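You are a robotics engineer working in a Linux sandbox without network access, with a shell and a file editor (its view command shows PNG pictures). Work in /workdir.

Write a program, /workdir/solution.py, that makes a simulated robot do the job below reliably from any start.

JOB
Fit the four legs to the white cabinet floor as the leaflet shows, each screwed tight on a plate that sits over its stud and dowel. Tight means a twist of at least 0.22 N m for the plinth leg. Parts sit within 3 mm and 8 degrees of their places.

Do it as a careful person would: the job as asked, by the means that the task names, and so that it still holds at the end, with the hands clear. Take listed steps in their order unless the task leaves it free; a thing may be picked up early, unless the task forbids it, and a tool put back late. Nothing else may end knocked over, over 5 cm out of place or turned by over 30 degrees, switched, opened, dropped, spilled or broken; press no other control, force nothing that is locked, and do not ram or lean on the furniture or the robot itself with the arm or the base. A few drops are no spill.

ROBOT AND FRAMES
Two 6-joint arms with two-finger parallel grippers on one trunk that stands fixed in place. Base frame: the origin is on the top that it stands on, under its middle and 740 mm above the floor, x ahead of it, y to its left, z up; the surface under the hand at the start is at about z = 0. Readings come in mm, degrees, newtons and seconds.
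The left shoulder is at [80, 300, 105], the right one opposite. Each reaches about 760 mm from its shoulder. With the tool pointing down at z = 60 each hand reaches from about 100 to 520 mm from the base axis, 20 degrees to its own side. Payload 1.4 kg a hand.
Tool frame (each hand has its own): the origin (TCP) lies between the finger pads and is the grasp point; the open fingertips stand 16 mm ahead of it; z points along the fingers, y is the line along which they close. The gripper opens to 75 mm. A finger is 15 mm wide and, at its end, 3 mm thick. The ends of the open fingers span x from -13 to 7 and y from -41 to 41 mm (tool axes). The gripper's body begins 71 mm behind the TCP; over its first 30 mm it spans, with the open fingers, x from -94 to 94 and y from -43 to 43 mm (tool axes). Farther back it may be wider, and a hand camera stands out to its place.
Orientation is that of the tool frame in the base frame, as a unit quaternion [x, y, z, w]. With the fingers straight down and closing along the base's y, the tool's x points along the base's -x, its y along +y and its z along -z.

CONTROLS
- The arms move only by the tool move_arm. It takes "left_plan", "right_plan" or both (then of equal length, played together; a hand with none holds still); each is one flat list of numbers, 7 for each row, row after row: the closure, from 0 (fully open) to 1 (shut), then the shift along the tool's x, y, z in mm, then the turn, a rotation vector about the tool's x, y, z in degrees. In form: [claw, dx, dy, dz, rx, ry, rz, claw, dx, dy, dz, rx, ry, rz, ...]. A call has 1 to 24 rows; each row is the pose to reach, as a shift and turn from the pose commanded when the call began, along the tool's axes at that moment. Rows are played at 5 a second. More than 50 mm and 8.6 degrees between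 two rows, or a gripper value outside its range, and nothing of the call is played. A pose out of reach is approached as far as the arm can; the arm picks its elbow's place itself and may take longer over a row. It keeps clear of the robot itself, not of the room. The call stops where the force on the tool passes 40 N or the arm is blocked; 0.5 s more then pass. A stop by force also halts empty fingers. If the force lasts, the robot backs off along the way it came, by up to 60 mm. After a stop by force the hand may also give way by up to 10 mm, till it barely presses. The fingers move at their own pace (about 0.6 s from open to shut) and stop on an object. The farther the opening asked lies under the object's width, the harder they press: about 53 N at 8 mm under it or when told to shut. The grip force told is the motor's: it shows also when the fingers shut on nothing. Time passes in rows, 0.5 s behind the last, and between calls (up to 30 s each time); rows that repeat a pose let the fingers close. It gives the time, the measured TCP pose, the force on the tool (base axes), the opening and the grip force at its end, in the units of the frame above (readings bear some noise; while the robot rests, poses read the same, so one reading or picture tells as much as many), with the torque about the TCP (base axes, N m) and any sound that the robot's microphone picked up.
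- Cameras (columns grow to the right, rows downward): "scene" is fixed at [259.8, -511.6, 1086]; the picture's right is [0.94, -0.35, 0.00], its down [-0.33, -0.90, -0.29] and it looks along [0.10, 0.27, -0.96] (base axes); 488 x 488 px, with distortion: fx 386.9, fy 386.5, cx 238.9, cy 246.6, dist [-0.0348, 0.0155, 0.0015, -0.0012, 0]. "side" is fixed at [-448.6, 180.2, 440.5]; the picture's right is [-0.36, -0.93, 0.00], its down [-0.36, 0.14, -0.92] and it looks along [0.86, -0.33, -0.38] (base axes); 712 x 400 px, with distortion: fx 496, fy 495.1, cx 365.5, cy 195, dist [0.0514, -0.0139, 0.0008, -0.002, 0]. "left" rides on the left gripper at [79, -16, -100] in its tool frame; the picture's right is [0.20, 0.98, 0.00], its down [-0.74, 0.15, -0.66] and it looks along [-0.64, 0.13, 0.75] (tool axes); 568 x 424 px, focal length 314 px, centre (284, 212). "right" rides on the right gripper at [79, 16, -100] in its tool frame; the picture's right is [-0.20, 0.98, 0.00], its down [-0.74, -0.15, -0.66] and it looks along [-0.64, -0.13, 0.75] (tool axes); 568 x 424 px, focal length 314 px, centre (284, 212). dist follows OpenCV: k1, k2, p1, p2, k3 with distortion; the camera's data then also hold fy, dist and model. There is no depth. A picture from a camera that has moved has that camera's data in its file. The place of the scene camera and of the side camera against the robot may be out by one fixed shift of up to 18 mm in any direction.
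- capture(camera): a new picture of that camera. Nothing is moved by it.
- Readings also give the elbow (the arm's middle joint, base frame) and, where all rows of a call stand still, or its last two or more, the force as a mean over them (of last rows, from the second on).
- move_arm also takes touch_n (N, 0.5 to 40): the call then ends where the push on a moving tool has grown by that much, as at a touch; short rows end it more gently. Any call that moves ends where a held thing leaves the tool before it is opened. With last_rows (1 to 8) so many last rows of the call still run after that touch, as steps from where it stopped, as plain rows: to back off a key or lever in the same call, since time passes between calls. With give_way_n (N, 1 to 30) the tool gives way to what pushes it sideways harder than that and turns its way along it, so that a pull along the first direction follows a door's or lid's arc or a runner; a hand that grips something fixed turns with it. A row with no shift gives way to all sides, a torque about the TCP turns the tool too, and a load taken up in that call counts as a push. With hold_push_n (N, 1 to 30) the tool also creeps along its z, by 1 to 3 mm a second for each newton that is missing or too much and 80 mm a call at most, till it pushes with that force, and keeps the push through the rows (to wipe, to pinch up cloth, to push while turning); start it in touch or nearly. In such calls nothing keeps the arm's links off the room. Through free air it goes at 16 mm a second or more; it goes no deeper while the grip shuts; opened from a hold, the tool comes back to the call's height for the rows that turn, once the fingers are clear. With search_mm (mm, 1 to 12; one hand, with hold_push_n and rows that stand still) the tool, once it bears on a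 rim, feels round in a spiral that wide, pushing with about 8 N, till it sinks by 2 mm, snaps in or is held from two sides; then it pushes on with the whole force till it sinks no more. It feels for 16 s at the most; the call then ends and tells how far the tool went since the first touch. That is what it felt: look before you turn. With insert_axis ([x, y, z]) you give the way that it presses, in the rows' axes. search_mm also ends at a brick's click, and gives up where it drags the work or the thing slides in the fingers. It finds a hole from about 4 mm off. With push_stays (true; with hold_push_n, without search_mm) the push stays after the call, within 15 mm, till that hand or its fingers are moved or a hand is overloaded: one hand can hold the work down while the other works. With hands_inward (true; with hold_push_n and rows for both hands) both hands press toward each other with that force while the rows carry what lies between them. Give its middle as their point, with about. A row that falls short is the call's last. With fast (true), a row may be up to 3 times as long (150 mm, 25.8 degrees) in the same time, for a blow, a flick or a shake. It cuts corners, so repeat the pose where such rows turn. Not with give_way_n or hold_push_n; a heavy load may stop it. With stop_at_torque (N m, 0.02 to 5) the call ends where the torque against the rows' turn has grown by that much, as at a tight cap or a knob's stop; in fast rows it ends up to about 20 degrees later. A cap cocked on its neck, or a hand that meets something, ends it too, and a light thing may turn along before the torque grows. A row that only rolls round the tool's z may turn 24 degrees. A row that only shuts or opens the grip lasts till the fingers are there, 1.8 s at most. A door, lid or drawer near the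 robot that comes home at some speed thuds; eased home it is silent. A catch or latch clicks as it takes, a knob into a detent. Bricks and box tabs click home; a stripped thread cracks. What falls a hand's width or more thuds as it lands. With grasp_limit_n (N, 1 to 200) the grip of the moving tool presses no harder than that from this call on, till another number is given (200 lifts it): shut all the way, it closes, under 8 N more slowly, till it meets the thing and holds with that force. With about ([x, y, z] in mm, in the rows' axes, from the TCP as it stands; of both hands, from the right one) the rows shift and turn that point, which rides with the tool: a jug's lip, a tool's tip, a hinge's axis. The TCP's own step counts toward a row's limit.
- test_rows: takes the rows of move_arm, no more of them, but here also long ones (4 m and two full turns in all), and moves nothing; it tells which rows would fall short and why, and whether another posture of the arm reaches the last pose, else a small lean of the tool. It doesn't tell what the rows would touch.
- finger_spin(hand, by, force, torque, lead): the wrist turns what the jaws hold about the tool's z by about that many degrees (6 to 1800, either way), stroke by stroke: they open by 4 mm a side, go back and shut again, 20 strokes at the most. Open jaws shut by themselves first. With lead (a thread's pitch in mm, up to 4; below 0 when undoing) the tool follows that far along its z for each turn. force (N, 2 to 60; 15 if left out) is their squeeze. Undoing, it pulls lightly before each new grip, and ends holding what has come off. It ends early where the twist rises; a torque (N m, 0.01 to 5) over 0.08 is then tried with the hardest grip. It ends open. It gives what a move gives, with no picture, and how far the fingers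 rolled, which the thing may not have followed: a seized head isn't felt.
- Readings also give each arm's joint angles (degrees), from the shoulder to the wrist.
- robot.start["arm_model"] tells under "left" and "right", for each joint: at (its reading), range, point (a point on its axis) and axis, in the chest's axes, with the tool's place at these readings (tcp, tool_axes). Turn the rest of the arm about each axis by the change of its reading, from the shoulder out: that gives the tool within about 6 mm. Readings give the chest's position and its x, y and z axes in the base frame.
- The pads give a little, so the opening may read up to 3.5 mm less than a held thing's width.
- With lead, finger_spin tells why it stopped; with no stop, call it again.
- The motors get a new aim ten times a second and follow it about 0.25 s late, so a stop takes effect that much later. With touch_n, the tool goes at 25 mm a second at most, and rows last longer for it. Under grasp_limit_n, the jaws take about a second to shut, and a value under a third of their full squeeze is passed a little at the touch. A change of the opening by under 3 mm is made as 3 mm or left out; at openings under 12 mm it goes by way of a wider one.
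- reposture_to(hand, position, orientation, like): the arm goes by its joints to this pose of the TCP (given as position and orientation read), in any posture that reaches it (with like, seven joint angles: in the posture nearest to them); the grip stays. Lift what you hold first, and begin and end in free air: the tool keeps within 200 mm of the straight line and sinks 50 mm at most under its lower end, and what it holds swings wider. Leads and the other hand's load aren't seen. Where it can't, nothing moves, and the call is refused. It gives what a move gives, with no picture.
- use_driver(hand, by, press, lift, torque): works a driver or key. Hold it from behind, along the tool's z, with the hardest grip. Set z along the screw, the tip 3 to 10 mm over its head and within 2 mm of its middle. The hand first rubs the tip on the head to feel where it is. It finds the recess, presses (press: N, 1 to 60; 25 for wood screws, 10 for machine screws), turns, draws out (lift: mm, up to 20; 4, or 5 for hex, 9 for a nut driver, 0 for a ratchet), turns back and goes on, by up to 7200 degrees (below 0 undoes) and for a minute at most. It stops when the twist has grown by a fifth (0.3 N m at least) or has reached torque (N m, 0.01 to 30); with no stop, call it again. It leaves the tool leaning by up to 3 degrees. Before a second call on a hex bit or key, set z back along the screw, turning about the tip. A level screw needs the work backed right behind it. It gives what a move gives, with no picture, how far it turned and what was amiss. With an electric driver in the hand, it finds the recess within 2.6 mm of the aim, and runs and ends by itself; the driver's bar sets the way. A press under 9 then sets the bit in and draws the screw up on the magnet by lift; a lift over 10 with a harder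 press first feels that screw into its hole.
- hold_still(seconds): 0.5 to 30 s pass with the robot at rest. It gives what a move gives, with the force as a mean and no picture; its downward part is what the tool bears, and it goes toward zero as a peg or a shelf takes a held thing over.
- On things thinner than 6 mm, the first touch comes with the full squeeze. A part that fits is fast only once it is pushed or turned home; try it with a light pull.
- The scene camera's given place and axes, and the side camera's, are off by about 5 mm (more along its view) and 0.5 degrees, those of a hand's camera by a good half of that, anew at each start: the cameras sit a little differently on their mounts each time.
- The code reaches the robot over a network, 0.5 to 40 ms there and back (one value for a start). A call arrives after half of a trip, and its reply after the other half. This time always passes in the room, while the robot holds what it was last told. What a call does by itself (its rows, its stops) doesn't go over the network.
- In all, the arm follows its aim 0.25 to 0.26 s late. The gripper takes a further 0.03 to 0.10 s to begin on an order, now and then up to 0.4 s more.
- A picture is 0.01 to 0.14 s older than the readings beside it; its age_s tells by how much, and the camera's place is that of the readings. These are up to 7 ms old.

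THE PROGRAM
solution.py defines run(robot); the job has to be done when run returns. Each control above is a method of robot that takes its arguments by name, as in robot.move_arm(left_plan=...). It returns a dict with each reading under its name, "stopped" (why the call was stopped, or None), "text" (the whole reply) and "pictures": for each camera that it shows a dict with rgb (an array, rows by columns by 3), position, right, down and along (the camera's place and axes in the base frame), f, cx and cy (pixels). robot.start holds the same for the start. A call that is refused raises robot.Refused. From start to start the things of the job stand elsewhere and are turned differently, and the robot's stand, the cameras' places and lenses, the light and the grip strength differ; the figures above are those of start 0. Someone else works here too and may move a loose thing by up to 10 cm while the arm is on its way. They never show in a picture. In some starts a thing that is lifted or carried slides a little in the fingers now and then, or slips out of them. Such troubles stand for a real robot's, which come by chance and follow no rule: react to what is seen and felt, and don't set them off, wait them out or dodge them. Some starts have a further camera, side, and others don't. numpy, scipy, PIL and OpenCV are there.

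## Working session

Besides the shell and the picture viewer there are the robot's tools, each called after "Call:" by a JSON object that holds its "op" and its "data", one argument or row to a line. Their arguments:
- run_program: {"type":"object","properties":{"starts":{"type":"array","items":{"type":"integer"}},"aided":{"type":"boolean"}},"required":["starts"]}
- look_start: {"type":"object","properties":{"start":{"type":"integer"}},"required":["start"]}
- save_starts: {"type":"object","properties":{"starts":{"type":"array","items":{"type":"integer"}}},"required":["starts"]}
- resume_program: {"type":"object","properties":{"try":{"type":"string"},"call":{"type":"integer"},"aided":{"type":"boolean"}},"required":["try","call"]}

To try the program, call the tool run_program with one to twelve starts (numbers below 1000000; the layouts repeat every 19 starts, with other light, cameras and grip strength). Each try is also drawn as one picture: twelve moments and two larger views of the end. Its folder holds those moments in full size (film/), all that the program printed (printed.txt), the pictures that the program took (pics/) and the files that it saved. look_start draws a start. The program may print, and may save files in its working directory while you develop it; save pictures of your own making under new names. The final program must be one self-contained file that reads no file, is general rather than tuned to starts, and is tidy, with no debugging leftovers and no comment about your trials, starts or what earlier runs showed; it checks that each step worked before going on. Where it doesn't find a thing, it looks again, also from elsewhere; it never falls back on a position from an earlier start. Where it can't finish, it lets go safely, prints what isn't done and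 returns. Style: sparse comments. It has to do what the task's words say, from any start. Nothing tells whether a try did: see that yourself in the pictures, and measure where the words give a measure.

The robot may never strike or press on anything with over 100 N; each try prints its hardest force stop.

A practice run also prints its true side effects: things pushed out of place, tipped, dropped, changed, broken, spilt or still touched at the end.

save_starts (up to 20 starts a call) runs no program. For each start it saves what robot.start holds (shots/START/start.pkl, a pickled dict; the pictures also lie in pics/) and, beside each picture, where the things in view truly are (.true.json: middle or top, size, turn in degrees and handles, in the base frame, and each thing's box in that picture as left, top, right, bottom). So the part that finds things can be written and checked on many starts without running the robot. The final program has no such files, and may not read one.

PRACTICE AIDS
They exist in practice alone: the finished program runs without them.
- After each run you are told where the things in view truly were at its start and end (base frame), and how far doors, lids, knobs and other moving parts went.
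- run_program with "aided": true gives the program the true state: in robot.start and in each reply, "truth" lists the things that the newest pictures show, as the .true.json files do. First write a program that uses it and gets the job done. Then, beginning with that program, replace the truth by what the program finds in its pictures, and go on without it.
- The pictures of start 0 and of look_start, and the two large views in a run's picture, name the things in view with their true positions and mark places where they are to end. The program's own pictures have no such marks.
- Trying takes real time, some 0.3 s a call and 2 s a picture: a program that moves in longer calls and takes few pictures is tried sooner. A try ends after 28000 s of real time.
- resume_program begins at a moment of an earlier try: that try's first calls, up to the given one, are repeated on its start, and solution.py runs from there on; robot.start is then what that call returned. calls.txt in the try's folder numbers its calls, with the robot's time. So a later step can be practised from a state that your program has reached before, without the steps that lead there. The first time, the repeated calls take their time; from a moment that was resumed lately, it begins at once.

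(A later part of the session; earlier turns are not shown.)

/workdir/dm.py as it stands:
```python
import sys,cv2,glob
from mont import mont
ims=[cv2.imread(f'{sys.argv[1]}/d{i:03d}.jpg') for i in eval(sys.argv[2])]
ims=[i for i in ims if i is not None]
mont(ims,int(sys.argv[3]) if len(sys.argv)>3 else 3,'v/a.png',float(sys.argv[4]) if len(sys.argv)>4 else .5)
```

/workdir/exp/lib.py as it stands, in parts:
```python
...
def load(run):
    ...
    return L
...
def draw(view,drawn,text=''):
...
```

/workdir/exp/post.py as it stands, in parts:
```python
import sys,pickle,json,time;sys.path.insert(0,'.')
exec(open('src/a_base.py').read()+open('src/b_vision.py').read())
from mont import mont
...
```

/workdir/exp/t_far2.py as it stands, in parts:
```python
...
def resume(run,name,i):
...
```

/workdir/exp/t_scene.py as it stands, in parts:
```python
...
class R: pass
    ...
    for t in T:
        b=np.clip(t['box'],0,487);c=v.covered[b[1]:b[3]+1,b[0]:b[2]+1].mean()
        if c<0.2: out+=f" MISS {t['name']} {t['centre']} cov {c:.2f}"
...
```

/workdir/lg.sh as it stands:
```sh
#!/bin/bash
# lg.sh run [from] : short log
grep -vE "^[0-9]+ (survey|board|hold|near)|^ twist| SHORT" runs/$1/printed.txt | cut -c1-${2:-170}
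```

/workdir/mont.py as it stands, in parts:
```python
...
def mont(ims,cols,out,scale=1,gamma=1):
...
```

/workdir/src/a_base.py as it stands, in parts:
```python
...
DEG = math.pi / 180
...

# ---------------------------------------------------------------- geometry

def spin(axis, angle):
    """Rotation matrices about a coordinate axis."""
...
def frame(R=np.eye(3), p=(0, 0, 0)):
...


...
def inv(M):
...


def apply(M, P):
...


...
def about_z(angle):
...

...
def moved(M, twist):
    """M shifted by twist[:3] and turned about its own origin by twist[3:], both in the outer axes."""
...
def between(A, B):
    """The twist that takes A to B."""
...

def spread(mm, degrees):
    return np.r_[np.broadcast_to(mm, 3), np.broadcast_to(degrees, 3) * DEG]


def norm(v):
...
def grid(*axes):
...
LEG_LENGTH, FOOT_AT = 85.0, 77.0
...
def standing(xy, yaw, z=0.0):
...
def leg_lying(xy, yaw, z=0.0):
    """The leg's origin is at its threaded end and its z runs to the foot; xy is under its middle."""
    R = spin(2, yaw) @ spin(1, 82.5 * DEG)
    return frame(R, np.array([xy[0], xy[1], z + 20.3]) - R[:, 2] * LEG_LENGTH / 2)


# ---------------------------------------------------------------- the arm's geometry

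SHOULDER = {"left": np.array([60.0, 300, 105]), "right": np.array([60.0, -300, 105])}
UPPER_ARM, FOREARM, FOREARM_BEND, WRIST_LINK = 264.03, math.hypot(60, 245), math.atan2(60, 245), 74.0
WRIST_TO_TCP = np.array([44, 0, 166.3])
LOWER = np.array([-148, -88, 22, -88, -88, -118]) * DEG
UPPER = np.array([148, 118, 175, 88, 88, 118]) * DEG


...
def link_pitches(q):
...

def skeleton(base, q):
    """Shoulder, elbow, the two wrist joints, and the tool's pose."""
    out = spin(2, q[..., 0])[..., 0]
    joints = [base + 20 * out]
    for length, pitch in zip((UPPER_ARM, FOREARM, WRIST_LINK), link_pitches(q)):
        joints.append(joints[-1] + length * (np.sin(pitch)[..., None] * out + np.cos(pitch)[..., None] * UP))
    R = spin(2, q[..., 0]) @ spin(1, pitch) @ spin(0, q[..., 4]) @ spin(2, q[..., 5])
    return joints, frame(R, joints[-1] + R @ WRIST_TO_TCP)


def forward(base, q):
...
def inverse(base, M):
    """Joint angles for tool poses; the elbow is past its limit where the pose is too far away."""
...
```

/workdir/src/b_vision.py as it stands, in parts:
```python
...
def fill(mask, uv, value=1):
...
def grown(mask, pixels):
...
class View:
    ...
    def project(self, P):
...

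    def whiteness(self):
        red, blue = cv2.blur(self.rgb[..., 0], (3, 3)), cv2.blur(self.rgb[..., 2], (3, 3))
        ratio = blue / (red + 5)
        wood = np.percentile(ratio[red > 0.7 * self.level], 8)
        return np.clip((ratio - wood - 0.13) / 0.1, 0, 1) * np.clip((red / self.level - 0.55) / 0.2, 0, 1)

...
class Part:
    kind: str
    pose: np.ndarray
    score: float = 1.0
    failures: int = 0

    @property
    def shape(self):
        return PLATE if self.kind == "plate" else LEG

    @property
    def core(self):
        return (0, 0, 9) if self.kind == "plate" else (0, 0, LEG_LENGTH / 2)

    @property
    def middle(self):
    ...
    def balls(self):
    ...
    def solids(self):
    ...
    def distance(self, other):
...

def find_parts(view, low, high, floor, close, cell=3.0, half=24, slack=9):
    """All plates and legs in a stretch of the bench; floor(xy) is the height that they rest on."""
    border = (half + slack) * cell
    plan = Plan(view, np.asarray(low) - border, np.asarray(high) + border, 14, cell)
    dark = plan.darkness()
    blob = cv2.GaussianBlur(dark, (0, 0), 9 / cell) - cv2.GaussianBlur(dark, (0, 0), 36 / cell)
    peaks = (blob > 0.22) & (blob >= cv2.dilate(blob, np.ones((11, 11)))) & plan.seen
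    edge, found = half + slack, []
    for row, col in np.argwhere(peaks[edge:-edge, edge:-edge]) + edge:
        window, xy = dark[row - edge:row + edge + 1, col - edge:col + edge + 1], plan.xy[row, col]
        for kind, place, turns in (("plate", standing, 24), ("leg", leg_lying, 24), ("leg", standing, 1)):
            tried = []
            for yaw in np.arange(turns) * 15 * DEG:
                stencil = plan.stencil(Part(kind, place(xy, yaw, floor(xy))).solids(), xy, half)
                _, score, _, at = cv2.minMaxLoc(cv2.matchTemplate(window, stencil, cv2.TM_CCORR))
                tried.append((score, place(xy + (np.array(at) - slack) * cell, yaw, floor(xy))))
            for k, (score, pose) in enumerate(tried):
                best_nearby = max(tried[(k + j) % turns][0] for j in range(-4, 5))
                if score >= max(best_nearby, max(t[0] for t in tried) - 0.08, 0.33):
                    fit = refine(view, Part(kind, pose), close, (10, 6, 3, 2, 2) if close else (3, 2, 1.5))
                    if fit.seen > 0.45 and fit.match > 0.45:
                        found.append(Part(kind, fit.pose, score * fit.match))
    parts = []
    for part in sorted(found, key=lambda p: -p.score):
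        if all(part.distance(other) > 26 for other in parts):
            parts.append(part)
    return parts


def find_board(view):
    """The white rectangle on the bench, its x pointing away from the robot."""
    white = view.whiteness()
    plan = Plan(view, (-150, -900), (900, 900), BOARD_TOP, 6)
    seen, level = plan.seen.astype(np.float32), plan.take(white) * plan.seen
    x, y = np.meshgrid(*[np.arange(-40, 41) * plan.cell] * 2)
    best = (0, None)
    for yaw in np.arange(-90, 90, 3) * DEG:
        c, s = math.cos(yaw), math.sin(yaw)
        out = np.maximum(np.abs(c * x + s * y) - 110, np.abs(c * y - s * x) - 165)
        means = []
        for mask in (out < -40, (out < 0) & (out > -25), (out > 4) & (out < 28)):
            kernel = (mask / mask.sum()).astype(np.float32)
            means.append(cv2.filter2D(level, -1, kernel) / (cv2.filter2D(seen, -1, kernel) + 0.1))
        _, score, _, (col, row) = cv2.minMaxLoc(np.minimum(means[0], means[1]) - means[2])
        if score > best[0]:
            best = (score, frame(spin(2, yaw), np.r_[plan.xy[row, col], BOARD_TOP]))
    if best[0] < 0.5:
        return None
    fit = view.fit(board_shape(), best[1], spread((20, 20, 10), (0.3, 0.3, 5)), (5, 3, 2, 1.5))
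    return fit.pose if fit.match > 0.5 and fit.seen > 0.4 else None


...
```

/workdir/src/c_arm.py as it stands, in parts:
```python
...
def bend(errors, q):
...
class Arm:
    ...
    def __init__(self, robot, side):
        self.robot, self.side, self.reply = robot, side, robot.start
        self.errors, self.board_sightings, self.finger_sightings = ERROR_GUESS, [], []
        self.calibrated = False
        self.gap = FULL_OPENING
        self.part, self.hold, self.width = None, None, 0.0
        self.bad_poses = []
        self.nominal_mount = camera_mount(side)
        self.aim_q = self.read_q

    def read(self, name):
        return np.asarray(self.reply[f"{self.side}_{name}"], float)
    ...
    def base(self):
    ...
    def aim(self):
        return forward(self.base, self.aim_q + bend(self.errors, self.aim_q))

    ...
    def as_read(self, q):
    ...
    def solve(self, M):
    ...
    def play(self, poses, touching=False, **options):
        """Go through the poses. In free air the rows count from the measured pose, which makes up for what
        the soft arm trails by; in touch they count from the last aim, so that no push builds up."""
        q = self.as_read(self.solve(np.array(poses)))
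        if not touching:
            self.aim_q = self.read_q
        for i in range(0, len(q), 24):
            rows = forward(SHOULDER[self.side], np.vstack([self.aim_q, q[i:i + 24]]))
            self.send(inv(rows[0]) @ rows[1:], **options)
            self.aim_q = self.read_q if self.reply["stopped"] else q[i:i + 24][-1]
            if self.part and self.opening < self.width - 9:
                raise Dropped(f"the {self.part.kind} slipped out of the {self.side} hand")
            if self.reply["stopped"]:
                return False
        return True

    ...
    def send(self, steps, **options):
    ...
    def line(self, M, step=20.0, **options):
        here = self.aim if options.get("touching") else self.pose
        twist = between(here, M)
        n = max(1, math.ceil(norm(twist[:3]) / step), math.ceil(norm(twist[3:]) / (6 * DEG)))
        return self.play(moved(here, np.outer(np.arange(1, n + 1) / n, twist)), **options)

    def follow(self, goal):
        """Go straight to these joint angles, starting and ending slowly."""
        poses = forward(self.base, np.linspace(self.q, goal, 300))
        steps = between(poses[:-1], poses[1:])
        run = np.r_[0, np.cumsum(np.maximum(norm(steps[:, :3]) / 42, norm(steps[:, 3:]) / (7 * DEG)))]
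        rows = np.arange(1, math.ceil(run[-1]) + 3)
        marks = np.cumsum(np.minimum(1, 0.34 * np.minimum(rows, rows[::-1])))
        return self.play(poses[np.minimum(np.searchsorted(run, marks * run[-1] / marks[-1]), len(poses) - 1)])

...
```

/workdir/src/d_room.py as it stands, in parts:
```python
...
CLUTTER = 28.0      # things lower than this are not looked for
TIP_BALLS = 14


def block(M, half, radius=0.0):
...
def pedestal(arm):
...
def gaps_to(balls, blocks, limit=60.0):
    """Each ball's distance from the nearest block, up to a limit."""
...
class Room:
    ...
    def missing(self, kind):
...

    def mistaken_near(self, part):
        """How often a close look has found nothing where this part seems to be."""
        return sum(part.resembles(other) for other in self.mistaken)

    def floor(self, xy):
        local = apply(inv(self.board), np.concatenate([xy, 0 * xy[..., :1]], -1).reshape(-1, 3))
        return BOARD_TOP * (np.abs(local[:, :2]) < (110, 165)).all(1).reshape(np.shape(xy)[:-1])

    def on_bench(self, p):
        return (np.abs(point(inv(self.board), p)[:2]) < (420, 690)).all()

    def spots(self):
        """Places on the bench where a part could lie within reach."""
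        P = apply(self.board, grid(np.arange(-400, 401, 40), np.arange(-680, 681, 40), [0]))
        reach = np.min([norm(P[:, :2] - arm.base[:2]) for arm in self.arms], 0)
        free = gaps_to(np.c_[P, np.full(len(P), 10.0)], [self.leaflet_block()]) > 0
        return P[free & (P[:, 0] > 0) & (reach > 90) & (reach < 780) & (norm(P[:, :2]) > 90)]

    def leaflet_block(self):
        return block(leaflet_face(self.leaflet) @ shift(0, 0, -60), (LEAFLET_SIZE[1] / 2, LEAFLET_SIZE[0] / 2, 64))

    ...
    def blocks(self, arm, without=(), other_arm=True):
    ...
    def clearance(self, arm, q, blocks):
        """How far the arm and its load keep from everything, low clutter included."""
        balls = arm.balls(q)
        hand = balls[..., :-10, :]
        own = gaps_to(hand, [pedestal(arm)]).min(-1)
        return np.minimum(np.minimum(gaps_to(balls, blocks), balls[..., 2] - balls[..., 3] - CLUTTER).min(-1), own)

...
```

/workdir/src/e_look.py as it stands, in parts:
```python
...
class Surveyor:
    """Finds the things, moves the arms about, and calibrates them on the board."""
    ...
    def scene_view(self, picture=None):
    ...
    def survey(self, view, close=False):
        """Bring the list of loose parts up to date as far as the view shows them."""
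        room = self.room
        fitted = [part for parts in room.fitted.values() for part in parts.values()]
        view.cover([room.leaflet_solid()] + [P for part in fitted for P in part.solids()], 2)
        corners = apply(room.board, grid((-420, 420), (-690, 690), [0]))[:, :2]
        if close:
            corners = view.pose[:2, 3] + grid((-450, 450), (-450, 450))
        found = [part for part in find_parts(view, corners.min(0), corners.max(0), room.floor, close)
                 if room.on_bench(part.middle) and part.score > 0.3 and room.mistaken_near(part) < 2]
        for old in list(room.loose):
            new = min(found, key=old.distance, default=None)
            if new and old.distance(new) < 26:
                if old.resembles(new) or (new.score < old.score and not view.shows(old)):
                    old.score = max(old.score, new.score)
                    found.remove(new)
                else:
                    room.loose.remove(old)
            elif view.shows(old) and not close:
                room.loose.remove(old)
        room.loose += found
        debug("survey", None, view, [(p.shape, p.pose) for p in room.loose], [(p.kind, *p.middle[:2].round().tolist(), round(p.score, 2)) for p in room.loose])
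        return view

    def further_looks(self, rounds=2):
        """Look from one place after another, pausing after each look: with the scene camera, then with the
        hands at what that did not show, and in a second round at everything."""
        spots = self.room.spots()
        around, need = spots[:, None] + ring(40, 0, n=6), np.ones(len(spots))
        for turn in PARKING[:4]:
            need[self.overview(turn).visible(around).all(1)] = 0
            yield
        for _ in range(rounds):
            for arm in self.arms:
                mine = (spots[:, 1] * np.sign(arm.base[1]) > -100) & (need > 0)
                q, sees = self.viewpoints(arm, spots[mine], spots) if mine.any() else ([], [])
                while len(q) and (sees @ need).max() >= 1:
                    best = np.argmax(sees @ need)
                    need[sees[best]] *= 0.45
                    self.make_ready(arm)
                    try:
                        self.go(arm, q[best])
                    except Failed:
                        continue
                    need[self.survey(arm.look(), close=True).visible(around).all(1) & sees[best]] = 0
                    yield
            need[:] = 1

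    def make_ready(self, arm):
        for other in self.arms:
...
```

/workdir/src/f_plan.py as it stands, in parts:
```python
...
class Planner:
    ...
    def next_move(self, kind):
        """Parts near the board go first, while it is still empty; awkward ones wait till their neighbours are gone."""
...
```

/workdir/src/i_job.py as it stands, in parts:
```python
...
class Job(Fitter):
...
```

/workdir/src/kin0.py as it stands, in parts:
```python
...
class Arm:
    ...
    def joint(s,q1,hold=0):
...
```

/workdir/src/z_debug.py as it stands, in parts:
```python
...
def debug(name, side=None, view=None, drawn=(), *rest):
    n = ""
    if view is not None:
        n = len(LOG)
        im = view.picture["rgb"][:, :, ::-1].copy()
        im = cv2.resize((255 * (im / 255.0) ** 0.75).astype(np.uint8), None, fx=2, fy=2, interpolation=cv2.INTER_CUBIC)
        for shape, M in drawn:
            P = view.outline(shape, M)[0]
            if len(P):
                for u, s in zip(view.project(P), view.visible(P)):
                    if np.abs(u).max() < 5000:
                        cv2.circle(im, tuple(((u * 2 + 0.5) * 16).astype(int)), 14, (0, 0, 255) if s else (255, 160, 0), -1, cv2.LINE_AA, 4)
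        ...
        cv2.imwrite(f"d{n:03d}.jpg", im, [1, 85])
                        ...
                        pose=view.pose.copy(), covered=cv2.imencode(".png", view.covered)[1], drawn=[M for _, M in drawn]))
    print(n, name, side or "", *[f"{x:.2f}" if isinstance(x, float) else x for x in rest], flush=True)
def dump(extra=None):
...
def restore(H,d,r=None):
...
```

```bash
cd /workdir && cat exp/lib.py; cat > exp/t_block.py <<'E'
exec(open('/workdir/exp/t_far2.py').read().split("if __name__")[0])
J=resume('019_start9','s0861',9);arm=J.arms[0];room=J.room
m=J.planner.next_move('leg');print(m.seat,m.grip.tilt/DEG,m.target[:3,3])
bl=room.blocks(arm,[m.part],False)
for a in np.arange(40,-165,-10):
    T=m.target@about_z(a*DEG)@m.take;q=arm.solve(T);b=arm.balls(q,70,False)
    g=np.array([gaps_to(b,[x]) for x in bl])
    k=np.unravel_index(g[:,14:].argmin(),g[:,14:].shape)
    print(a,(arm.as_read(q)/DEG).round(),'gap',g[:,14:].min().round(),k,'leaflet',g[3].min().round(),g[3].argmin())
print(room.leaflet, room.board)
E
python3 exp/t_block.py; python3 dm.py runs/019_start9 "[104,105,106,107,108,109,110,111]" 3 0.45; grep -n "leaflet" shots/9/pics/000_scene.true.json | head -3
```

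```text
import sys,pickle,json,time,os,glob;sys.path.insert(0,'/workdir')
exec(''.join(open(f).read() for f in sorted(glob.glob('/workdir/src/[a-j]_*.py')))+open('/workdir/src/z_debug.py').read())
from mont import mont
def load(run):
    L=pickle.load(open(f'/workdir/runs/{run}/log.pkl','rb'))
    return L
def view_at(e):
    p=dict(e['pic']);p['rgb']=cv2.imdecode(p['rgb'],1);v=View(p,e['pose'].copy());v.covered=cv2.imdecode(e['covered'],0);return v
def draw(view,drawn,text=''):
    im = view.picture["rgb"][:, :, ::-1].copy()
    im = cv2.resize((255 * (im / 255.0) ** 0.75).astype(np.uint8), None, fx=2, fy=2, interpolation=cv2.INTER_CUBIC)
    for shape, M in drawn:
        P = view.outline(shape, M)[0]
        if len(P):
            for u, s in zip(view.project(P), view.visible(P)):
                if np.abs(u).max() < 5000: cv2.circle(im, tuple(((u * 2 + 0.5) * 16).astype(int)), 20, (0, 0, 255) if s else (255, 160, 0), -1, cv2.LINE_AA, 4)
    cv2.putText(im, text, (8, 34), 0, 1.2, (0, 255, 255), 3);return im
0 16.0 [375.14 140.13  36.  ]
40 [-28.  18.  84.  79. -15. -98.] gap 60.0 (np.int64(0), np.int64(0)) leaflet 60.0 0
30 [-28.  17.  85.  76. -15. -88.] gap 60.0 (np.int64(0), np.int64(0)) leaflet 60.0 0
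20 [-28.  16.  86.  73. -15. -77.] gap 60.0 (np.int64(0), np.int64(0)) leaflet 60.0 0
10 [-27.  15.  88.  70. -14. -67.] gap 60.0 (np.int64(0), np.int64(0)) leaflet 60.0 0
0 [-27.  14.  89.  67. -13. -57.] gap 60.0 (np.int64(0), np.int64(0)) leaflet 60.0 0
-10 [-27.  13.  90.  64. -11. -46.] gap 60.0 (np.int64(0), np.int64(0)) leaflet 60.0 0
-20 [-27.  13.  91.  62.  -9. -36.] gap 60.0 (np.int64(0), np.int64(0)) leaflet 60.0 0
-30 [-27.  12.  92.  60.  -6. -26.] gap 58.0 (np.int64(31), np.int64(27)) leaflet 60.0 0
-40 [-27.  12.  92.  59.  -4. -17.] gap 57.0 (np.int64(31), np.int64(27)) leaflet 60.0 0
-50 [-27.  12.  92.  59.  -1.  -7.] gap 58.0 (np.int64(31), np.int64(27)) leaflet 60.0 0
-60 [-27.  12.  93.  58.   2.   3.] gap 60.0 (np.int64(0), np.int64(0)) leaflet 60.0 0
-70 [-26.  12.  92.  59.   5.  13.] gap 60.0 (np.int64(0), np.int64(0)) leaflet 60.0 0
-80 [-26.  12.  92.  60.   7.  23.] gap 60.0 (np.int64(0), np.int64(0)) leaflet 60.0 0
-90 [-26.  12.  91.  61.  10.  33.] gap 60.0 (np.int64(0), np.int64(0)) leaflet 60.0 0
-100 [-26.  13.  90.  63.  12.  43.] gap 60.0 (np.int64(0), np.int64(0)) leaflet 60.0 0
-110 [-26.  14.  89.  66.  14.  53.] gap 60.0 (np.int64(0), np.int64(0)) leaflet 60.0 0
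-120 [-26.  15.  88.  69.  15.  63.] gap 60.0 (np.int64(0), np.int64(0)) leaflet 60.0 0
-130 [-26.  16.  87.  72.  16.  73.] gap 60.0 (np.int64(0), np.int64(0)) leaflet 60.0 0
-140 [-26.  17.  85.  75.  17.  84.] gap 60.0 (np.int64(0), np.int64(0)) leaflet 60.0 0
-150 [-26.  18.  84.  78.  17.  94.] gap 60.0 (np.int64(0), np.int64(0)) leaflet 60.0 0
-160 [-26.  19.  83.  81.  16. 105.] gap 60.0 (np.int64(0), np.int64(0)) leaflet 60.0 0
[[  0.98   0.18   0.   453.85]
 [ -0.18   0.98   0.    10.6 ]
 [  0.     0.     1.     0.  ]
 [  0.     0.     0.     1.  ]] [[  1.    -0.     0.   303.28]
 [  0.     1.     0.    28.04]
 [  0.     0.     1.    18.  ]
 [  0.     0.     0.     1.  ]]
1:{"time_s": 0.0, "things": [{"name": "leg plate", "centre": [286.0, 444.0, 9.0], "size": [71.0, 52.0, 18.0], "yaw": 125.0, "tilt": 0, "foot_top_z": [0.0, 18.0], "box": [365, 259, 389, 283]}, {"name": "leg plate", "centre": [157.0, 206.0, 9.0], "size": [71.0, 52.0, 18.0], "yaw": 47.0, "tilt": 0, "foot_top_z": [0.0, 18.0], "box": [267, 214, 292, 237]}, {"name": "leg plate", "centre": [127.0, -110.0, 9.0], "size": [71.0, 52.0, 18.0], "yaw": 24.0, "tilt": 0, "foot_top_z": [0.0, 18.0], "box": [146, 210, 166, 235]}, {"name": "leg plate", "centre": [250.0, -234.0, 9.0], "size": [71.0, 52.0, 18.0], "yaw": -176.0, "tilt": 0, "foot_top_z": [0.0, 18.0], "box": [101, 259, 122, 287]}, {"name": "plinth leg", "centre": [260.0, 310.0, 20.0], "size": [48.0, 48.0, 85.0], "yaw": -105.0, "tilt": 82, "foot_top_z": [-17.0, 57.0], "box": [317, 244, 335, 278]}, {"name": "plinth leg", "centre": [555.0, 265.0, 20.0], "size": [48.0, 48.0, 85.0], "yaw": 149.0, "tilt": 82, "foot_top_z": [-17.0, 57.0], "box": [300, 368, 337, 400]}, {"name": "plinth leg", "centre": [332.0, -320.0, 20.0], "size": [48.0, 48.0, 85.0], "yaw": -20.0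, "tilt": 82, "foot_top_z": [-17.0, 57.0], "box": [56, 295, 94, 322]}, {"name": "plinth leg", "centre": [533.0, -248.0, 20.0], "size": [48.0, 48.0, 85.0], "yaw": -135.0, "tilt": 82, "foot_top_z": [-17.0, 57.0], "box": [91, 368, 114, 403]}, {"name": "leg stand", "centre": [372.0, 338.0, 13.0], "size": [56.0, 140.0, 26.0], "yaw": -97.0, "tilt": 0, "foot_top_z": [0.0, 26.0], "box": [327, 278, 337, 314]}, {"name": "leg stand", "centre": [379.0, -372.0, 13.0], "size": [56.0, 140.0, 26.0], "yaw": -68.0, "tilt": 0, "foot_top_z": [0.0, 26.0], "box": [53, 297, 69, 328]}, {"name": "leaflet", "centre": [551.0, -6.0, 133.0], "size": [420.0, 193.0, 265.0], "yaw": -100.0, "tilt": 0, "foot_top_z": [0.0, 265.0], "box": [92, 338, 302, 439]}, {"name": "brad box", "centre": [670.0, -530.0, 18.0], "size": [140.0, 55.0, 36.0], "yaw": -73.0, "tilt": 0, "foot_top_z": [0.0, 36.0], "box": [-14, 430, 25, 468]}, {"name": "pine offcut", "centre": [670.0, 610.0, 10.0], "size": [200.0, 45.0, 20.0], "yaw": -121.0, "tilt": 0, "foot_top_z": [0.0, 20.0], "box": [420, 393, 491, 446]}]}
```

```bash
cd /workdir && cp -r src src_v1 && python3 - <<'E'
import re
def sub(f,a,b,n=1):
    s=open(f).read();assert s.count(a)>=1,(f,a);assert n==0 or s.count(a)==n,(f,a,s.count(a));open(f,'w').write(s.replace(a,b))
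# geometry
sub('src/a_base.py','''def spread(mm, degrees):''','''def stages_between(A, B, mm, degrees):
    """Evenly spaced poses after A, up to B."""
    twist = between(A, B)
    n = max(1, math.ceil(norm(twist[:3]) / mm), math.ceil(norm(twist[3:]) / (degrees * DEG)))
    return moved(A, np.outer(np.arange(1, n + 1) / n, twist))


def spread(mm, degrees):''')
sub('src/a_base.py','''def skeleton(base, q):''','''def wrist_radius(q):
    """How far out the wrist is; it cannot be steered across the axis of the first joint."""
    return 20 + sum(length * np.sin(p) for length, p in zip((UPPER_ARM, FOREARM, WRIST_LINK), link_pitches(q)))


def skeleton(base, q):''')
sub('src/a_base.py','''    return frame(R, np.array([xy[0], xy[1], z + 20.3]) - R[:, 2] * LEG_LENGTH / 2)
''','''    return frame(R, np.array([xy[0], xy[1], z + 20.3]) - R[:, 2] * LEG_LENGTH / 2)


def leg_on_foot(xy, yaw, z=0.0):
    return standing(xy, yaw, z + LEG_LENGTH) @ frame(spin(1, math.pi))


# How the parts can lie, and in how many turns each is tried.
RESTS = [("plate", standing, 24), ("leg", leg_lying, 24), ("leg", standing, 1)]
RESTS_AFTER_A_FALL = RESTS + [("leg", leg_on_foot, 1)]
''')
# arm
sub('src/c_arm.py','self.aim_q = self.read_q\n\n    def read','self.commanded = self.read_pose\n\n    def read')
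sub('src/c_arm.py','''        return forward(self.base, self.aim_q + bend(self.errors, self.aim_q))''','''        q = inverse(SHOULDER[self.side], self.commanded)
        return forward(self.base, q + bend(self.errors, q))''')
s=open('src/c_arm.py').read()
a=s.index('        q = self.as_read(self.solve(np.array(poses)))');b=s.index('            if self.part and self.opening <')
s=s[:a]+'''        poses = forward(SHOULDER[self.side], self.as_read(self.solve(np.array(poses))))
        if not touching:
            self.commanded = self.read_pose
        rows = np.vstack([stages_between(a, b, 48, 8.3) for a, b in zip([self.commanded, *poses], poses)])
        for i in range(0, len(rows), 24):
            self.send(inv(self.commanded) @ rows[i:i + 24], **options)
            self.commanded = self.read_pose if self.reply["stopped"] else rows[i:i + 24][-1]
'''+s[b:]
a=s.index('        here = self.aim if options');b=s.index('    def follow')
s=s[:a]+'''        return self.play(stages_between(self.aim if options.get("touching") else self.pose, M, step, 6), **options)

'''+s[b:]
open('src/c_arm.py','w').write(s)
sub('src/d_room.py','''        own = gaps_to(hand, [pedestal(arm)]).min(-1)
''','''        own = np.minimum(gaps_to(hand, [pedestal(arm)]).min(-1), wrist_radius(q) - 50)
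''')
sub('src/z_debug.py','''    print(n, name, side or "", *[f"{x:.2f}" if isinstance(x, float) else x for x in rest], flush=True)''','''    print(n, name, side or "", *[f"{x:.2f}" if isinstance(x, float) else x for x in rest], flush=True, file=open("log.txt", "a"))''')
sub('exp/t_scene.py',"        b=np.clip(t['box'],0,487)","        if 'box' not in t: continue\n        b=np.clip(t['box'],0,487)")
E
cat > exp/full.py <<'E'

_run=run
_print=print
def print(*a,**k):
    _print(*a,**k)
    if 'file' not in k: _print('>>',*a,file=open('log.txt','a'))
def run(robot):
    if 'STATE' in globals(): Job.first_look=lambda self:restore(self,STATE)
    try: _run(robot)
    finally: dump()
E
sed -i 's#printed.txt#log.txt#' lg.sh
cd exp && time python3 t_scene.py "range(39)"
```

```text
3  GHOST leg 0.43 at leg plate 59 [0.01 0.4 ]
4  GHOST leg 0.46 at leg plate 30 [0.03 0.26]
5  GHOST leg 0.47 at leg plate 29 [0.   0.23]
8  GHOST plate 0.36 at brad box 48 [0.04 0.28] GHOST leg 0.34 at leg plate 52 [0.07 0.21] GHOST leg 0.33 at leg plate 61 [0.14 0.18]
9  GHOST plate 0.34 at plinth leg 21 [0.27 0.16] MISS plinth leg [555.0, 265.0, 20.0] cov 0.10
10  GHOST leg 0.91 at leg plate 17 [0.03 0.26] GHOST leg 0.45 at leg plate 28 [0.13 0.19] MISS leg plate [414.0, 675.0, 9.0] cov 0.00
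11  GHOST leg 0.43 at leg plate 57 [0.  0.2] GHOST leg 0.38 at leg plate 54 [0.   0.54]
12  GHOST plate 0.33 at brad box 50 [0.27 0.3 ]
13  GHOST leg 0.37 at leg plate 49 [0.14 0.21] GHOST plate 0.36 at plinth leg 20 [0.25 0.32] MISS plinth leg [72.0, 87.0, 20.0] cov 0.12
14  GHOST leg 0.49 at leg plate 50 [0.01 0.2 ] GHOST leg 0.42 at leg plate 57 [0.04 0.19] GHOST plate 0.40 at plinth leg 21 [0.01 0.3 ]
16  GHOST leg 0.43 at leg plate 22 [0.   0.37]
17  GHOST leg 0.39 at leg plate 31 [0.   0.46]
18  GHOST plate 0.36 at leg plate 347 [0.27 0.31] GHOST leg 0.32 at leg plate 40 [0.  0.3]
19  GHOST leg 0.31 at leg plate 26 [0.33 0.53]
21  GHOST leg 0.40 at leg plate 29 [0.2  0.21]
22  GHOST leg 0.38 at leg plate 37 [0.02 0.2 ] GHOST leg 0.34 at leg plate 16 [0.  0.4]
25  GHOST leg 0.36 at leg plate 42 [0.03 0.28]
26  GHOST leg 0.33 at leg plate 42 [0.02 0.33]
27  GHOST leg 0.39 at leg plate 24 [0.   0.23] GHOST leg 0.37 at leg plate 32 [0.   0.21] GHOST leg 0.36 at leg plate 33 [0.   0.31] GHOST plate 0.33 at brad box 43 [0.21 0.34]
29  GHOST leg 0.42 at leg plate 29 [0.   0.25]
30  GHOST leg 0.39 at leg plate 31 [0.   0.36] GHOST leg 0.38 at leg plate 46 [0.01 0.24] GHOST plate 0.33 at brad box 59 [0.21 0.37]
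31  GHOST leg 0.43 at leg plate 20 [0.   0.22] GHOST plate 0.33 at brad box 32 [0.32 0.38]
32  GHOST leg 0.32 at leg plate 30 [0.14 0.26] GHOST leg 0.31 at leg plate 45 [0.2  0.22]
33  GHOST plate 0.50 at plinth leg 19 [0.21 0.22] GHOST leg 0.45 at leg plate 47 [0.2  0.14] GHOST leg 0.44 at leg plate 47 [0.14 0.15] GHOST leg 0.32 at leg plate 57 [0.16 0.32] GHOST leg 0.31 at leg plate 203 [0.2  0.35]
34  GHOST leg 0.35 at leg plate 29 [0.02 0.58]
35  GHOST leg 0.43 at leg plate 23 [0.16 0.16]
36  GHOST leg 0.40 at leg plate 15 [0.   0.26] GHOST leg 0.36 at leg plate 47 [0.   0.61] GHOST plate 0.35 at plinth leg 18 [0.06 0.26] GHOST plate 0.34 at leg stand 281 [0.   0.65] MISS plinth leg [314.0, 369.0, 20.0] cov 0.19
37  GHOST leg 0.42 at leg plate 40 [0.  0.3] GHOST leg 0.33 at leg plate 45 [0.02 0.31]
38  GHOST leg 0.41 at leg plate 49 [0.   0.25] GHOST plate 0.40 at leg plate 346 [0.45 0.17] GHOST leg 0.36 at leg plate 26 [0.   0.23] GHOST leg 0.32 at leg plate 46 [0.   0.22]
272 [[0.   0.   0.   0.01 0.07 0.23 0.26]
 [0.12 0.14 0.19 0.25 0.39 0.57 0.62]
 [0.33 0.36 0.58 0.79 0.91 0.93 0.94]]
real	2m22.573s
user	2m13.523s
sys	0m4.487s
```

```bash
cd /workdir && cat > exp/t_one.py <<'E'
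exec(open('/workdir/exp/lib.py').read())
debug=lambda *a:None
class R: pass
ims=[]
for i in eval(sys.argv[1]):
    s=pickle.load(open(f'/workdir/shots/{i}/start.pkl','rb'));r=R();r.start=s
    S=Surveyor(r);v=S.scene_view(s['pictures']['scene']);S.find_board(v);S.survey(v)
    print([(p.kind,p.middle.round(),round(p.score,2),p.upright) for p in S.room.loose])
    print([(t['name'],t['centre']) for t in json.load(open(f'/workdir/shots/{i}/pics/000_scene.true.json'))['things']])
    ims.append(draw(v,[(p.shape,p.pose) for p in S.room.loose],str(i)))
mont(ims,2,'/workdir/v/a.png',float(sys.argv[2]))
E
python3 exp/t_one.py "[10,29]" 0.9
```

```text
[('leg', array([404., 661.,  43.]), 0.91, np.True_), ('plate', array([358.,  82.,   9.]), 0.91, np.True_), ('plate', array([158., -18.,   9.]), 0.89, np.True_), ('leg', array([138., 617.,  20.]), 0.78, np.False_), ('leg', array([134., 170.,  20.]), 0.78, np.False_), ('leg', array([ 290., -134.,   20.]), 0.77, np.False_), ('plate', array([459., 393.,   9.]), 0.71, np.True_), ('leg', array([343., 762.,  20.]), 0.6, np.False_), ('leg', array([336., 105.,  42.]), 0.45, np.True_)]
[('leg plate', [444.0, 408.0, 9.0]), ('leg plate', [414.0, 675.0, 9.0]), ('leg plate', [138.0, -8.0, 9.0]), ('leg plate', [355.0, 84.0, 9.0]), ('plinth leg', [129.0, 628.0, 20.0]), ('plinth leg', [336.0, 772.0, 20.0]), ('plinth leg', [279.0, -128.0, 20.0]), ('plinth leg', [125.0, 178.0, 20.0]), ('leaflet', [617.0, 348.0, 133.0]), ('brad box', [670.0, -230.0, 18.0]), ('leg stand', [300.0, -35.0, 13.0]), ('leg stand', [237.0, 679.0, 13.0])]
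[('plate', array([142.,  -0.,   9.]), 0.88, np.True_), ('plate', array([341., 101.,   9.]), 0.87, np.True_), ('plate', array([418., 686.,   9.]), 0.87, np.True_), ('leg', array([ 273., -116.,   20.]), 0.8, np.False_), ('leg', array([124., 637.,  20.]), 0.78, np.False_), ('plate', array([443., 410.,   9.]), 0.7, np.True_), ('leg', array([341., 779.,  20.]), 0.57, np.False_), ('leg', array([118., 188.,  20.]), 0.51, np.False_), ('leg', array([415., 406.,  43.]), 0.42, np.True_)]
[('leg plate', [444.0, 408.0, 9.0]), ('leg plate', [414.0, 675.0, 9.0]), ('leg plate', [138.0, -8.0, 9.0]), ('leg plate', [355.0, 84.0, 9.0]), ('plinth leg', [129.0, 628.0, 20.0]), ('plinth leg', [336.0, 772.0, 20.0]), ('plinth leg', [279.0, -128.0, 20.0]), ('plinth leg', [125.0, 178.0, 20.0]), ('leaflet', [617.0, 348.0, 133.0]), ('brad box', [670.0, -230.0, 18.0]), ('leg stand', [300.0, -35.0, 13.0]), ('leg stand', [237.0, 679.0, 13.0])]
```

View /workdir/v/a.png

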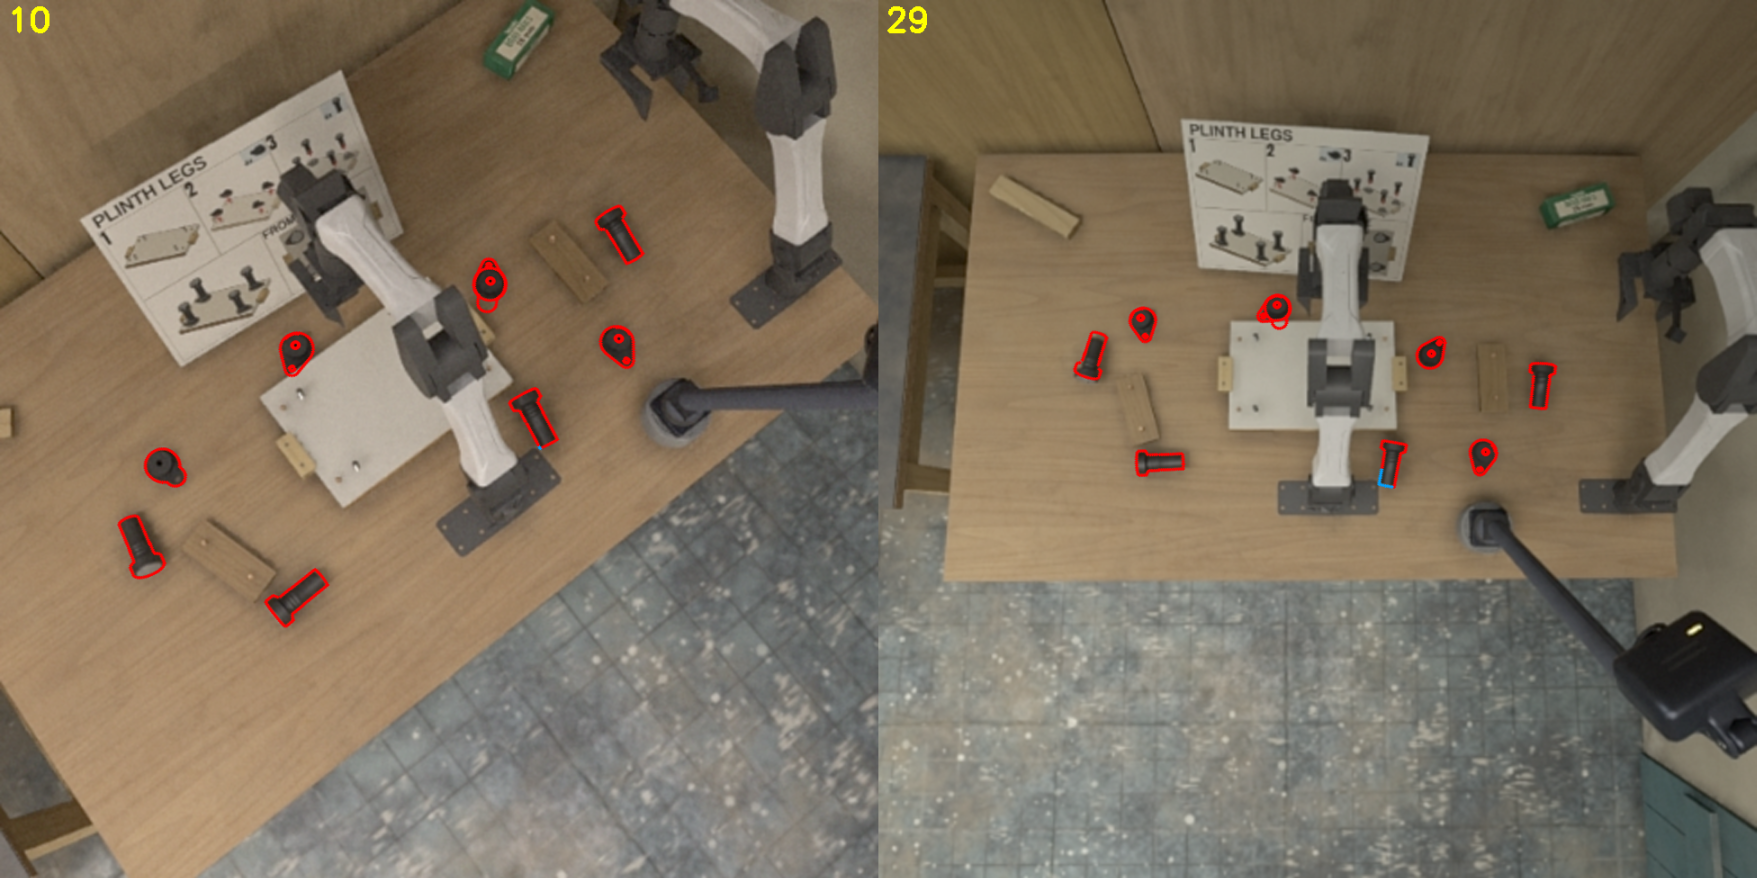

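```bash
cd /workdir && python3 - <<'E'
import json
for i in range(19):
    A=json.load(open(f'shots/{i}/pics/000_scene.true.json'))['things']
    print(i,[(t['centre'][2],t['tilt']) for t in A if t['name']=='plinth leg'],[(t['centre'][2],t['tilt']) for t in A if t['name']=='leg plate' and (t['tilt'] or t['centre'][2]!=9)])
E
python3 exp/t_one.py "[6,16,17,5]" 0.7 >/dev/null
```

```text
0 [(20.0, 82), (20.0, 82), (20.0, 82), (20.0, 82)] []
1 [(20.0, 82), (20.0, 82), (20.0, 82), (20.0, 82)] []
2 [(20.0, 82), (20.0, 82), (20.0, 82), (20.0, 82)] []
3 [(20.0, 82), (20.0, 82), (20.0, 82), (20.0, 82)] []
4 [(21.0, 83), (20.0, 82), (20.0, 82), (20.0, 82)] []
5 [(20.0, 82), (21.0, 83), (20.0, 82), (20.0, 82)] []
6 [(27.0, 73), (20.0, 82), (21.0, 83), (20.0, 82)] []
7 [(20.0, 82), (20.0, 82), (20.0, 82), (20.0, 83)] []
8 [(20.0, 82), (20.0, 82), (20.0, 82), (20.0, 82)] []
9 [(20.0, 82), (20.0, 82), (20.0, 82), (20.0, 82)] []
10 [(20.0, 82), (20.0, 83), (20.0, 82), (20.0, 82)] []
11 [(20.0, 82), (20.0, 82), (20.0, 82), (20.0, 82)] []
12 [(20.0, 82), (20.0, 82), (20.0, 82), (20.0, 82)] []
13 [(20.0, 82), (20.0, 82), (21.0, 83), (20.0, 82)] []
14 [(20.0, 82), (20.0, 83), (20.0, 82), (20.0, 82)] []
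15 [(20.0, 82), (20.0, 82), (20.0, 82), (20.0, 82)] []
16 [(20.0, 82), (20.0, 82), (20.0, 82), (28.0, 96)] []
17 [(26.0, 94), (20.0, 82), (20.0, 82), (20.0, 82)] []
18 [(20.0, 82), (20.0, 82), (20.0, 82), (20.0, 82)] []
```

View /workdir/v/a.png

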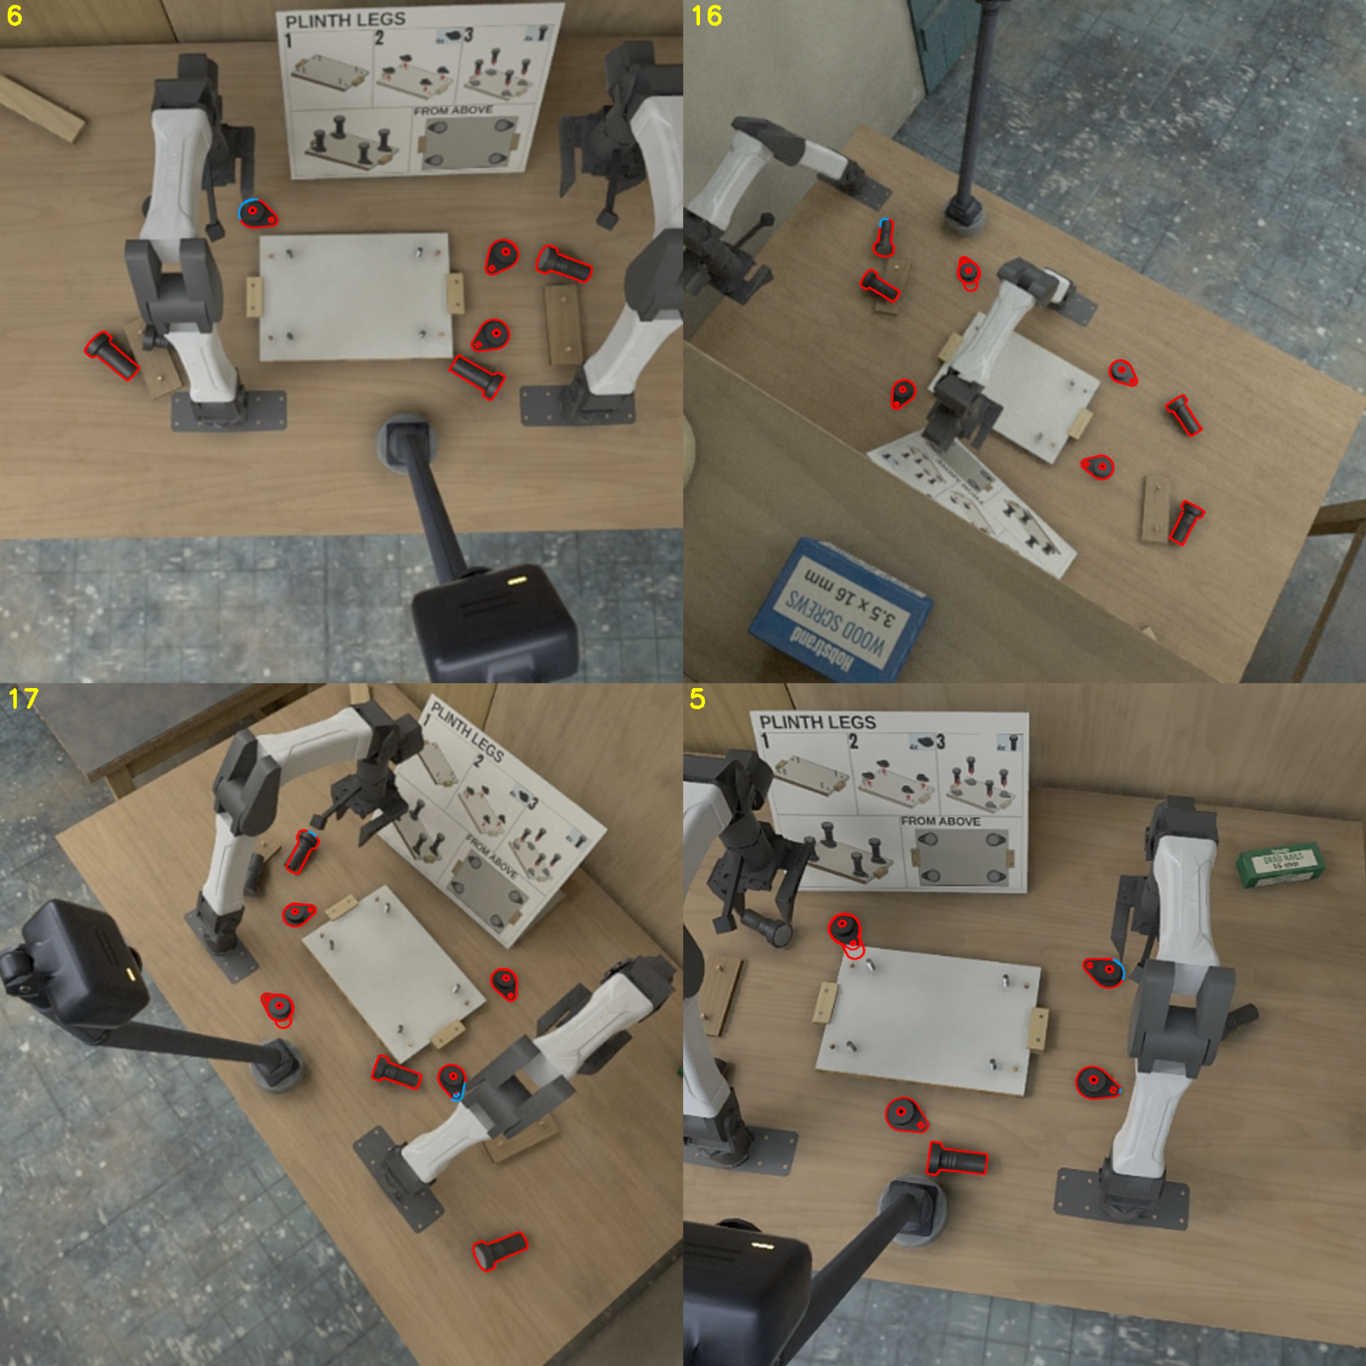

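```bash
cd /workdir && cat > ed.py <<'E'
def sub(f,a,b,n=1):
    f='/workdir/src/'+f if not f.startswith(('src/','exp/','/')) else f
    s=open(f).read();assert s.count(a)>=1,(f,a);assert n==0 or s.count(a)==n,(f,a,s.count(a));open(f,'w').write(s.replace(a,b))
def span(f,a,b,new):
    """replace from a up to (not including) b"""
    f='/workdir/src/'+f
    s=open(f).read();assert s.count(a)==1,(f,a,s.count(a));i=s.index(a);j=s.index(b,i+1) if b else len(s);open(f,'w').write(s[:i]+new+s[j:])
E
python3 - <<'E'
from ed import *
span('a_base.py','# How the parts can lie','\n\n# ------','''# While plates or legs are being fitted: how the loose parts can lie, and in how many turns each is tried.
RESTS = {"plate": [("plate", standing, 24), ("leg", leg_lying, 24)],
         "leg": [("leg", leg_lying, 24), ("leg", standing, 1), ("leg", leg_on_foot, 1)]}
''')
sub('b_vision.py','''    def whiteness(self):''','''    def silhouette(self, part):
        mask = np.zeros_like(self.covered)
        for P in part.solids():
            fill(mask, self.project(P))
        return (grown(1 - mask, 1) == 0) & (self.covered == 0)

    def colourless(self, part):
        pixels = self.rgb[self.silhouette(part)]
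        return np.sum(np.ptp(pixels, axis=1) > 0.4 * (pixels.max(1) + 10)) < 0.2 * len(pixels)

    def whiteness(self):''')
sub('b_vision.py','''    failures: int = 0
''','''    failures: int = 0
    tight: bool = False
''')
sub('b_vision.py','def find_parts(view, low, high, floor, close, cell','def find_parts(view, low, high, floor, rests, close, cell')
sub('b_vision.py','''in (("plate", standing, 24), ("leg", leg_lying, 24), ("leg", standing, 1)):''','in rests:')
span('b_vision.py','    parts = []\n','\n\ndef find_board','''    parts, taken = [], np.zeros(view.covered.shape, bool)
    for part in sorted(found, key=lambda p: -p.score):
        mask = view.silhouette(part)
        if (all(part.distance(other) > 26 for other in parts) and np.sum(mask & taken) < 0.35 * mask.sum()
                and (not close or view.colourless(part))):
            parts.append(part)
            taken |= mask
    return parts
''')
span('d_room.py','    def mistaken_near','    def floor','''    def find_parts(self, view, low, high, close):
        """The loose parts that a view shows; those count less where a close look has found nothing."""
        parts = find_parts(view, low, high, self.floor, RESTS["plate" if self.missing("plate") else "leg"], close)
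        for part in parts:
            part.score *= 0.6 ** sum(part.distance(other) < 30 for other in self.mistaken)
        return [part for part in parts if self.on_bench(part.middle)]

''')
span('d_room.py','    def on_bench','    def spots','''    def on_bench(self, p):
        local = apply(inv(self.board), p.reshape(-1, 3))[:, :2]
        from_robot = norm(p.reshape(-1, 1, 3)[..., :2] - [(0, 0)] * 3 - np.array([arm.base[:2] for arm in self.arms] + [(0, 0)]))
        inside = (local > BENCH[0]).all(1) & (local < BENCH[1]).all(1) & (from_robot > 70).all(1)
        return inside.reshape(p.shape[:-1])

''')
sub('d_room.py','p.reshape(-1, 1, 3)[..., :2] - [(0, 0)] * 3 - np.array([arm.base[:2] for arm in self.arms] + [(0, 0)])','p.reshape(-1, 1, 3)[..., :2] - [(0, 0), *(arm.base[:2] for arm in self.arms)]')
sub('d_room.py','TIP_BALLS = 14\n','TIP_BALLS = 14\nBENCH = np.array([(-420, -760), (490, 760)])     # its corners, seen from the board\n')
span('d_room.py','        P = apply(self.board, grid(np.arange(-400','\n    def leaflet_block','''        P = apply(self.board, grid(*[np.arange(low + 20, high, 40) for low, high in BENCH.T], [0]))
        reach = np.min([norm(P[:, :2] - arm.base[:2]) for arm in self.arms], 0)
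        free = gaps_to(np.c_[P, np.full(len(P), 10.0)], [self.leaflet_block()]) > 0
        return P[free & (P[:, 0] > 0) & (reach > 90) & (reach < 780) & (norm(P[:, :2]) > 90)]
''')
sub('e_look.py','grid((-420, 420), (-690, 690), [0])','grid(*BENCH.T, [0])')
span('e_look.py','        found = [part for part in find_parts','        for old in list','''        found = [part for part in room.find_parts(view, corners.min(0), corners.max(0), close) if part.score > 0.3]
''')
sub('e_look.py','''            need[:] = 1
''','''            need[:] = 1
            self.room.mistaken.clear()
''')
sub('exp/t_scene.py','GHOST','G')
E
cd exp && time python3 t_scene.py "range(39)"
```

```text
0  G leg 0.30 at pine offcut 282 [0.82 0.15]
11  G plate 0.32 at brad box 49 [0.34 0.32]
12  G plate 0.35 at brad box 40 [0.28 0.31]
14  G plate 0.39 at plinth leg 21 [0.01 0.3 ] G plate 0.33 at leg plate 201 [0.06 0.37]
15  G plate 0.31 at plinth leg 296 [0.19 0.25]
18  G plate 0.36 at leg plate 347 [0.26 0.31]
27  G plate 0.33 at brad box 43 [0.21 0.34]
30  G plate 0.32 at brad box 57 [0.2  0.37]
31  G plate 0.31 at brad box 32 [0.32 0.38]
32  G plate 0.33 at plinth leg 308 [0.18 0.27]
33  G plate 0.51 at plinth leg 19 [0.21 0.22] G leg 0.31 at leg plate 202 [0.2  0.35]
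36  G plate 0.34 at plinth leg 18 [0.06 0.26] G plate 0.34 at brad box 250 [0.12 0.1 ] G plate 0.33 at leg stand 289 [0.   0.66] MISS plinth leg [314.0, 369.0, 20.0] cov 0.19
38  G plate 0.37 at leg plate 347 [0.45 0.17]
275 [[0.   0.   0.   0.01 0.07 0.23 0.32]
 [0.12 0.14 0.19 0.25 0.38 0.57 0.62]
 [0.33 0.36 0.56 0.79 0.91 0.93 0.93]]
real	2m19.435s
user	2m13.213s
sys	0m3.230s
```

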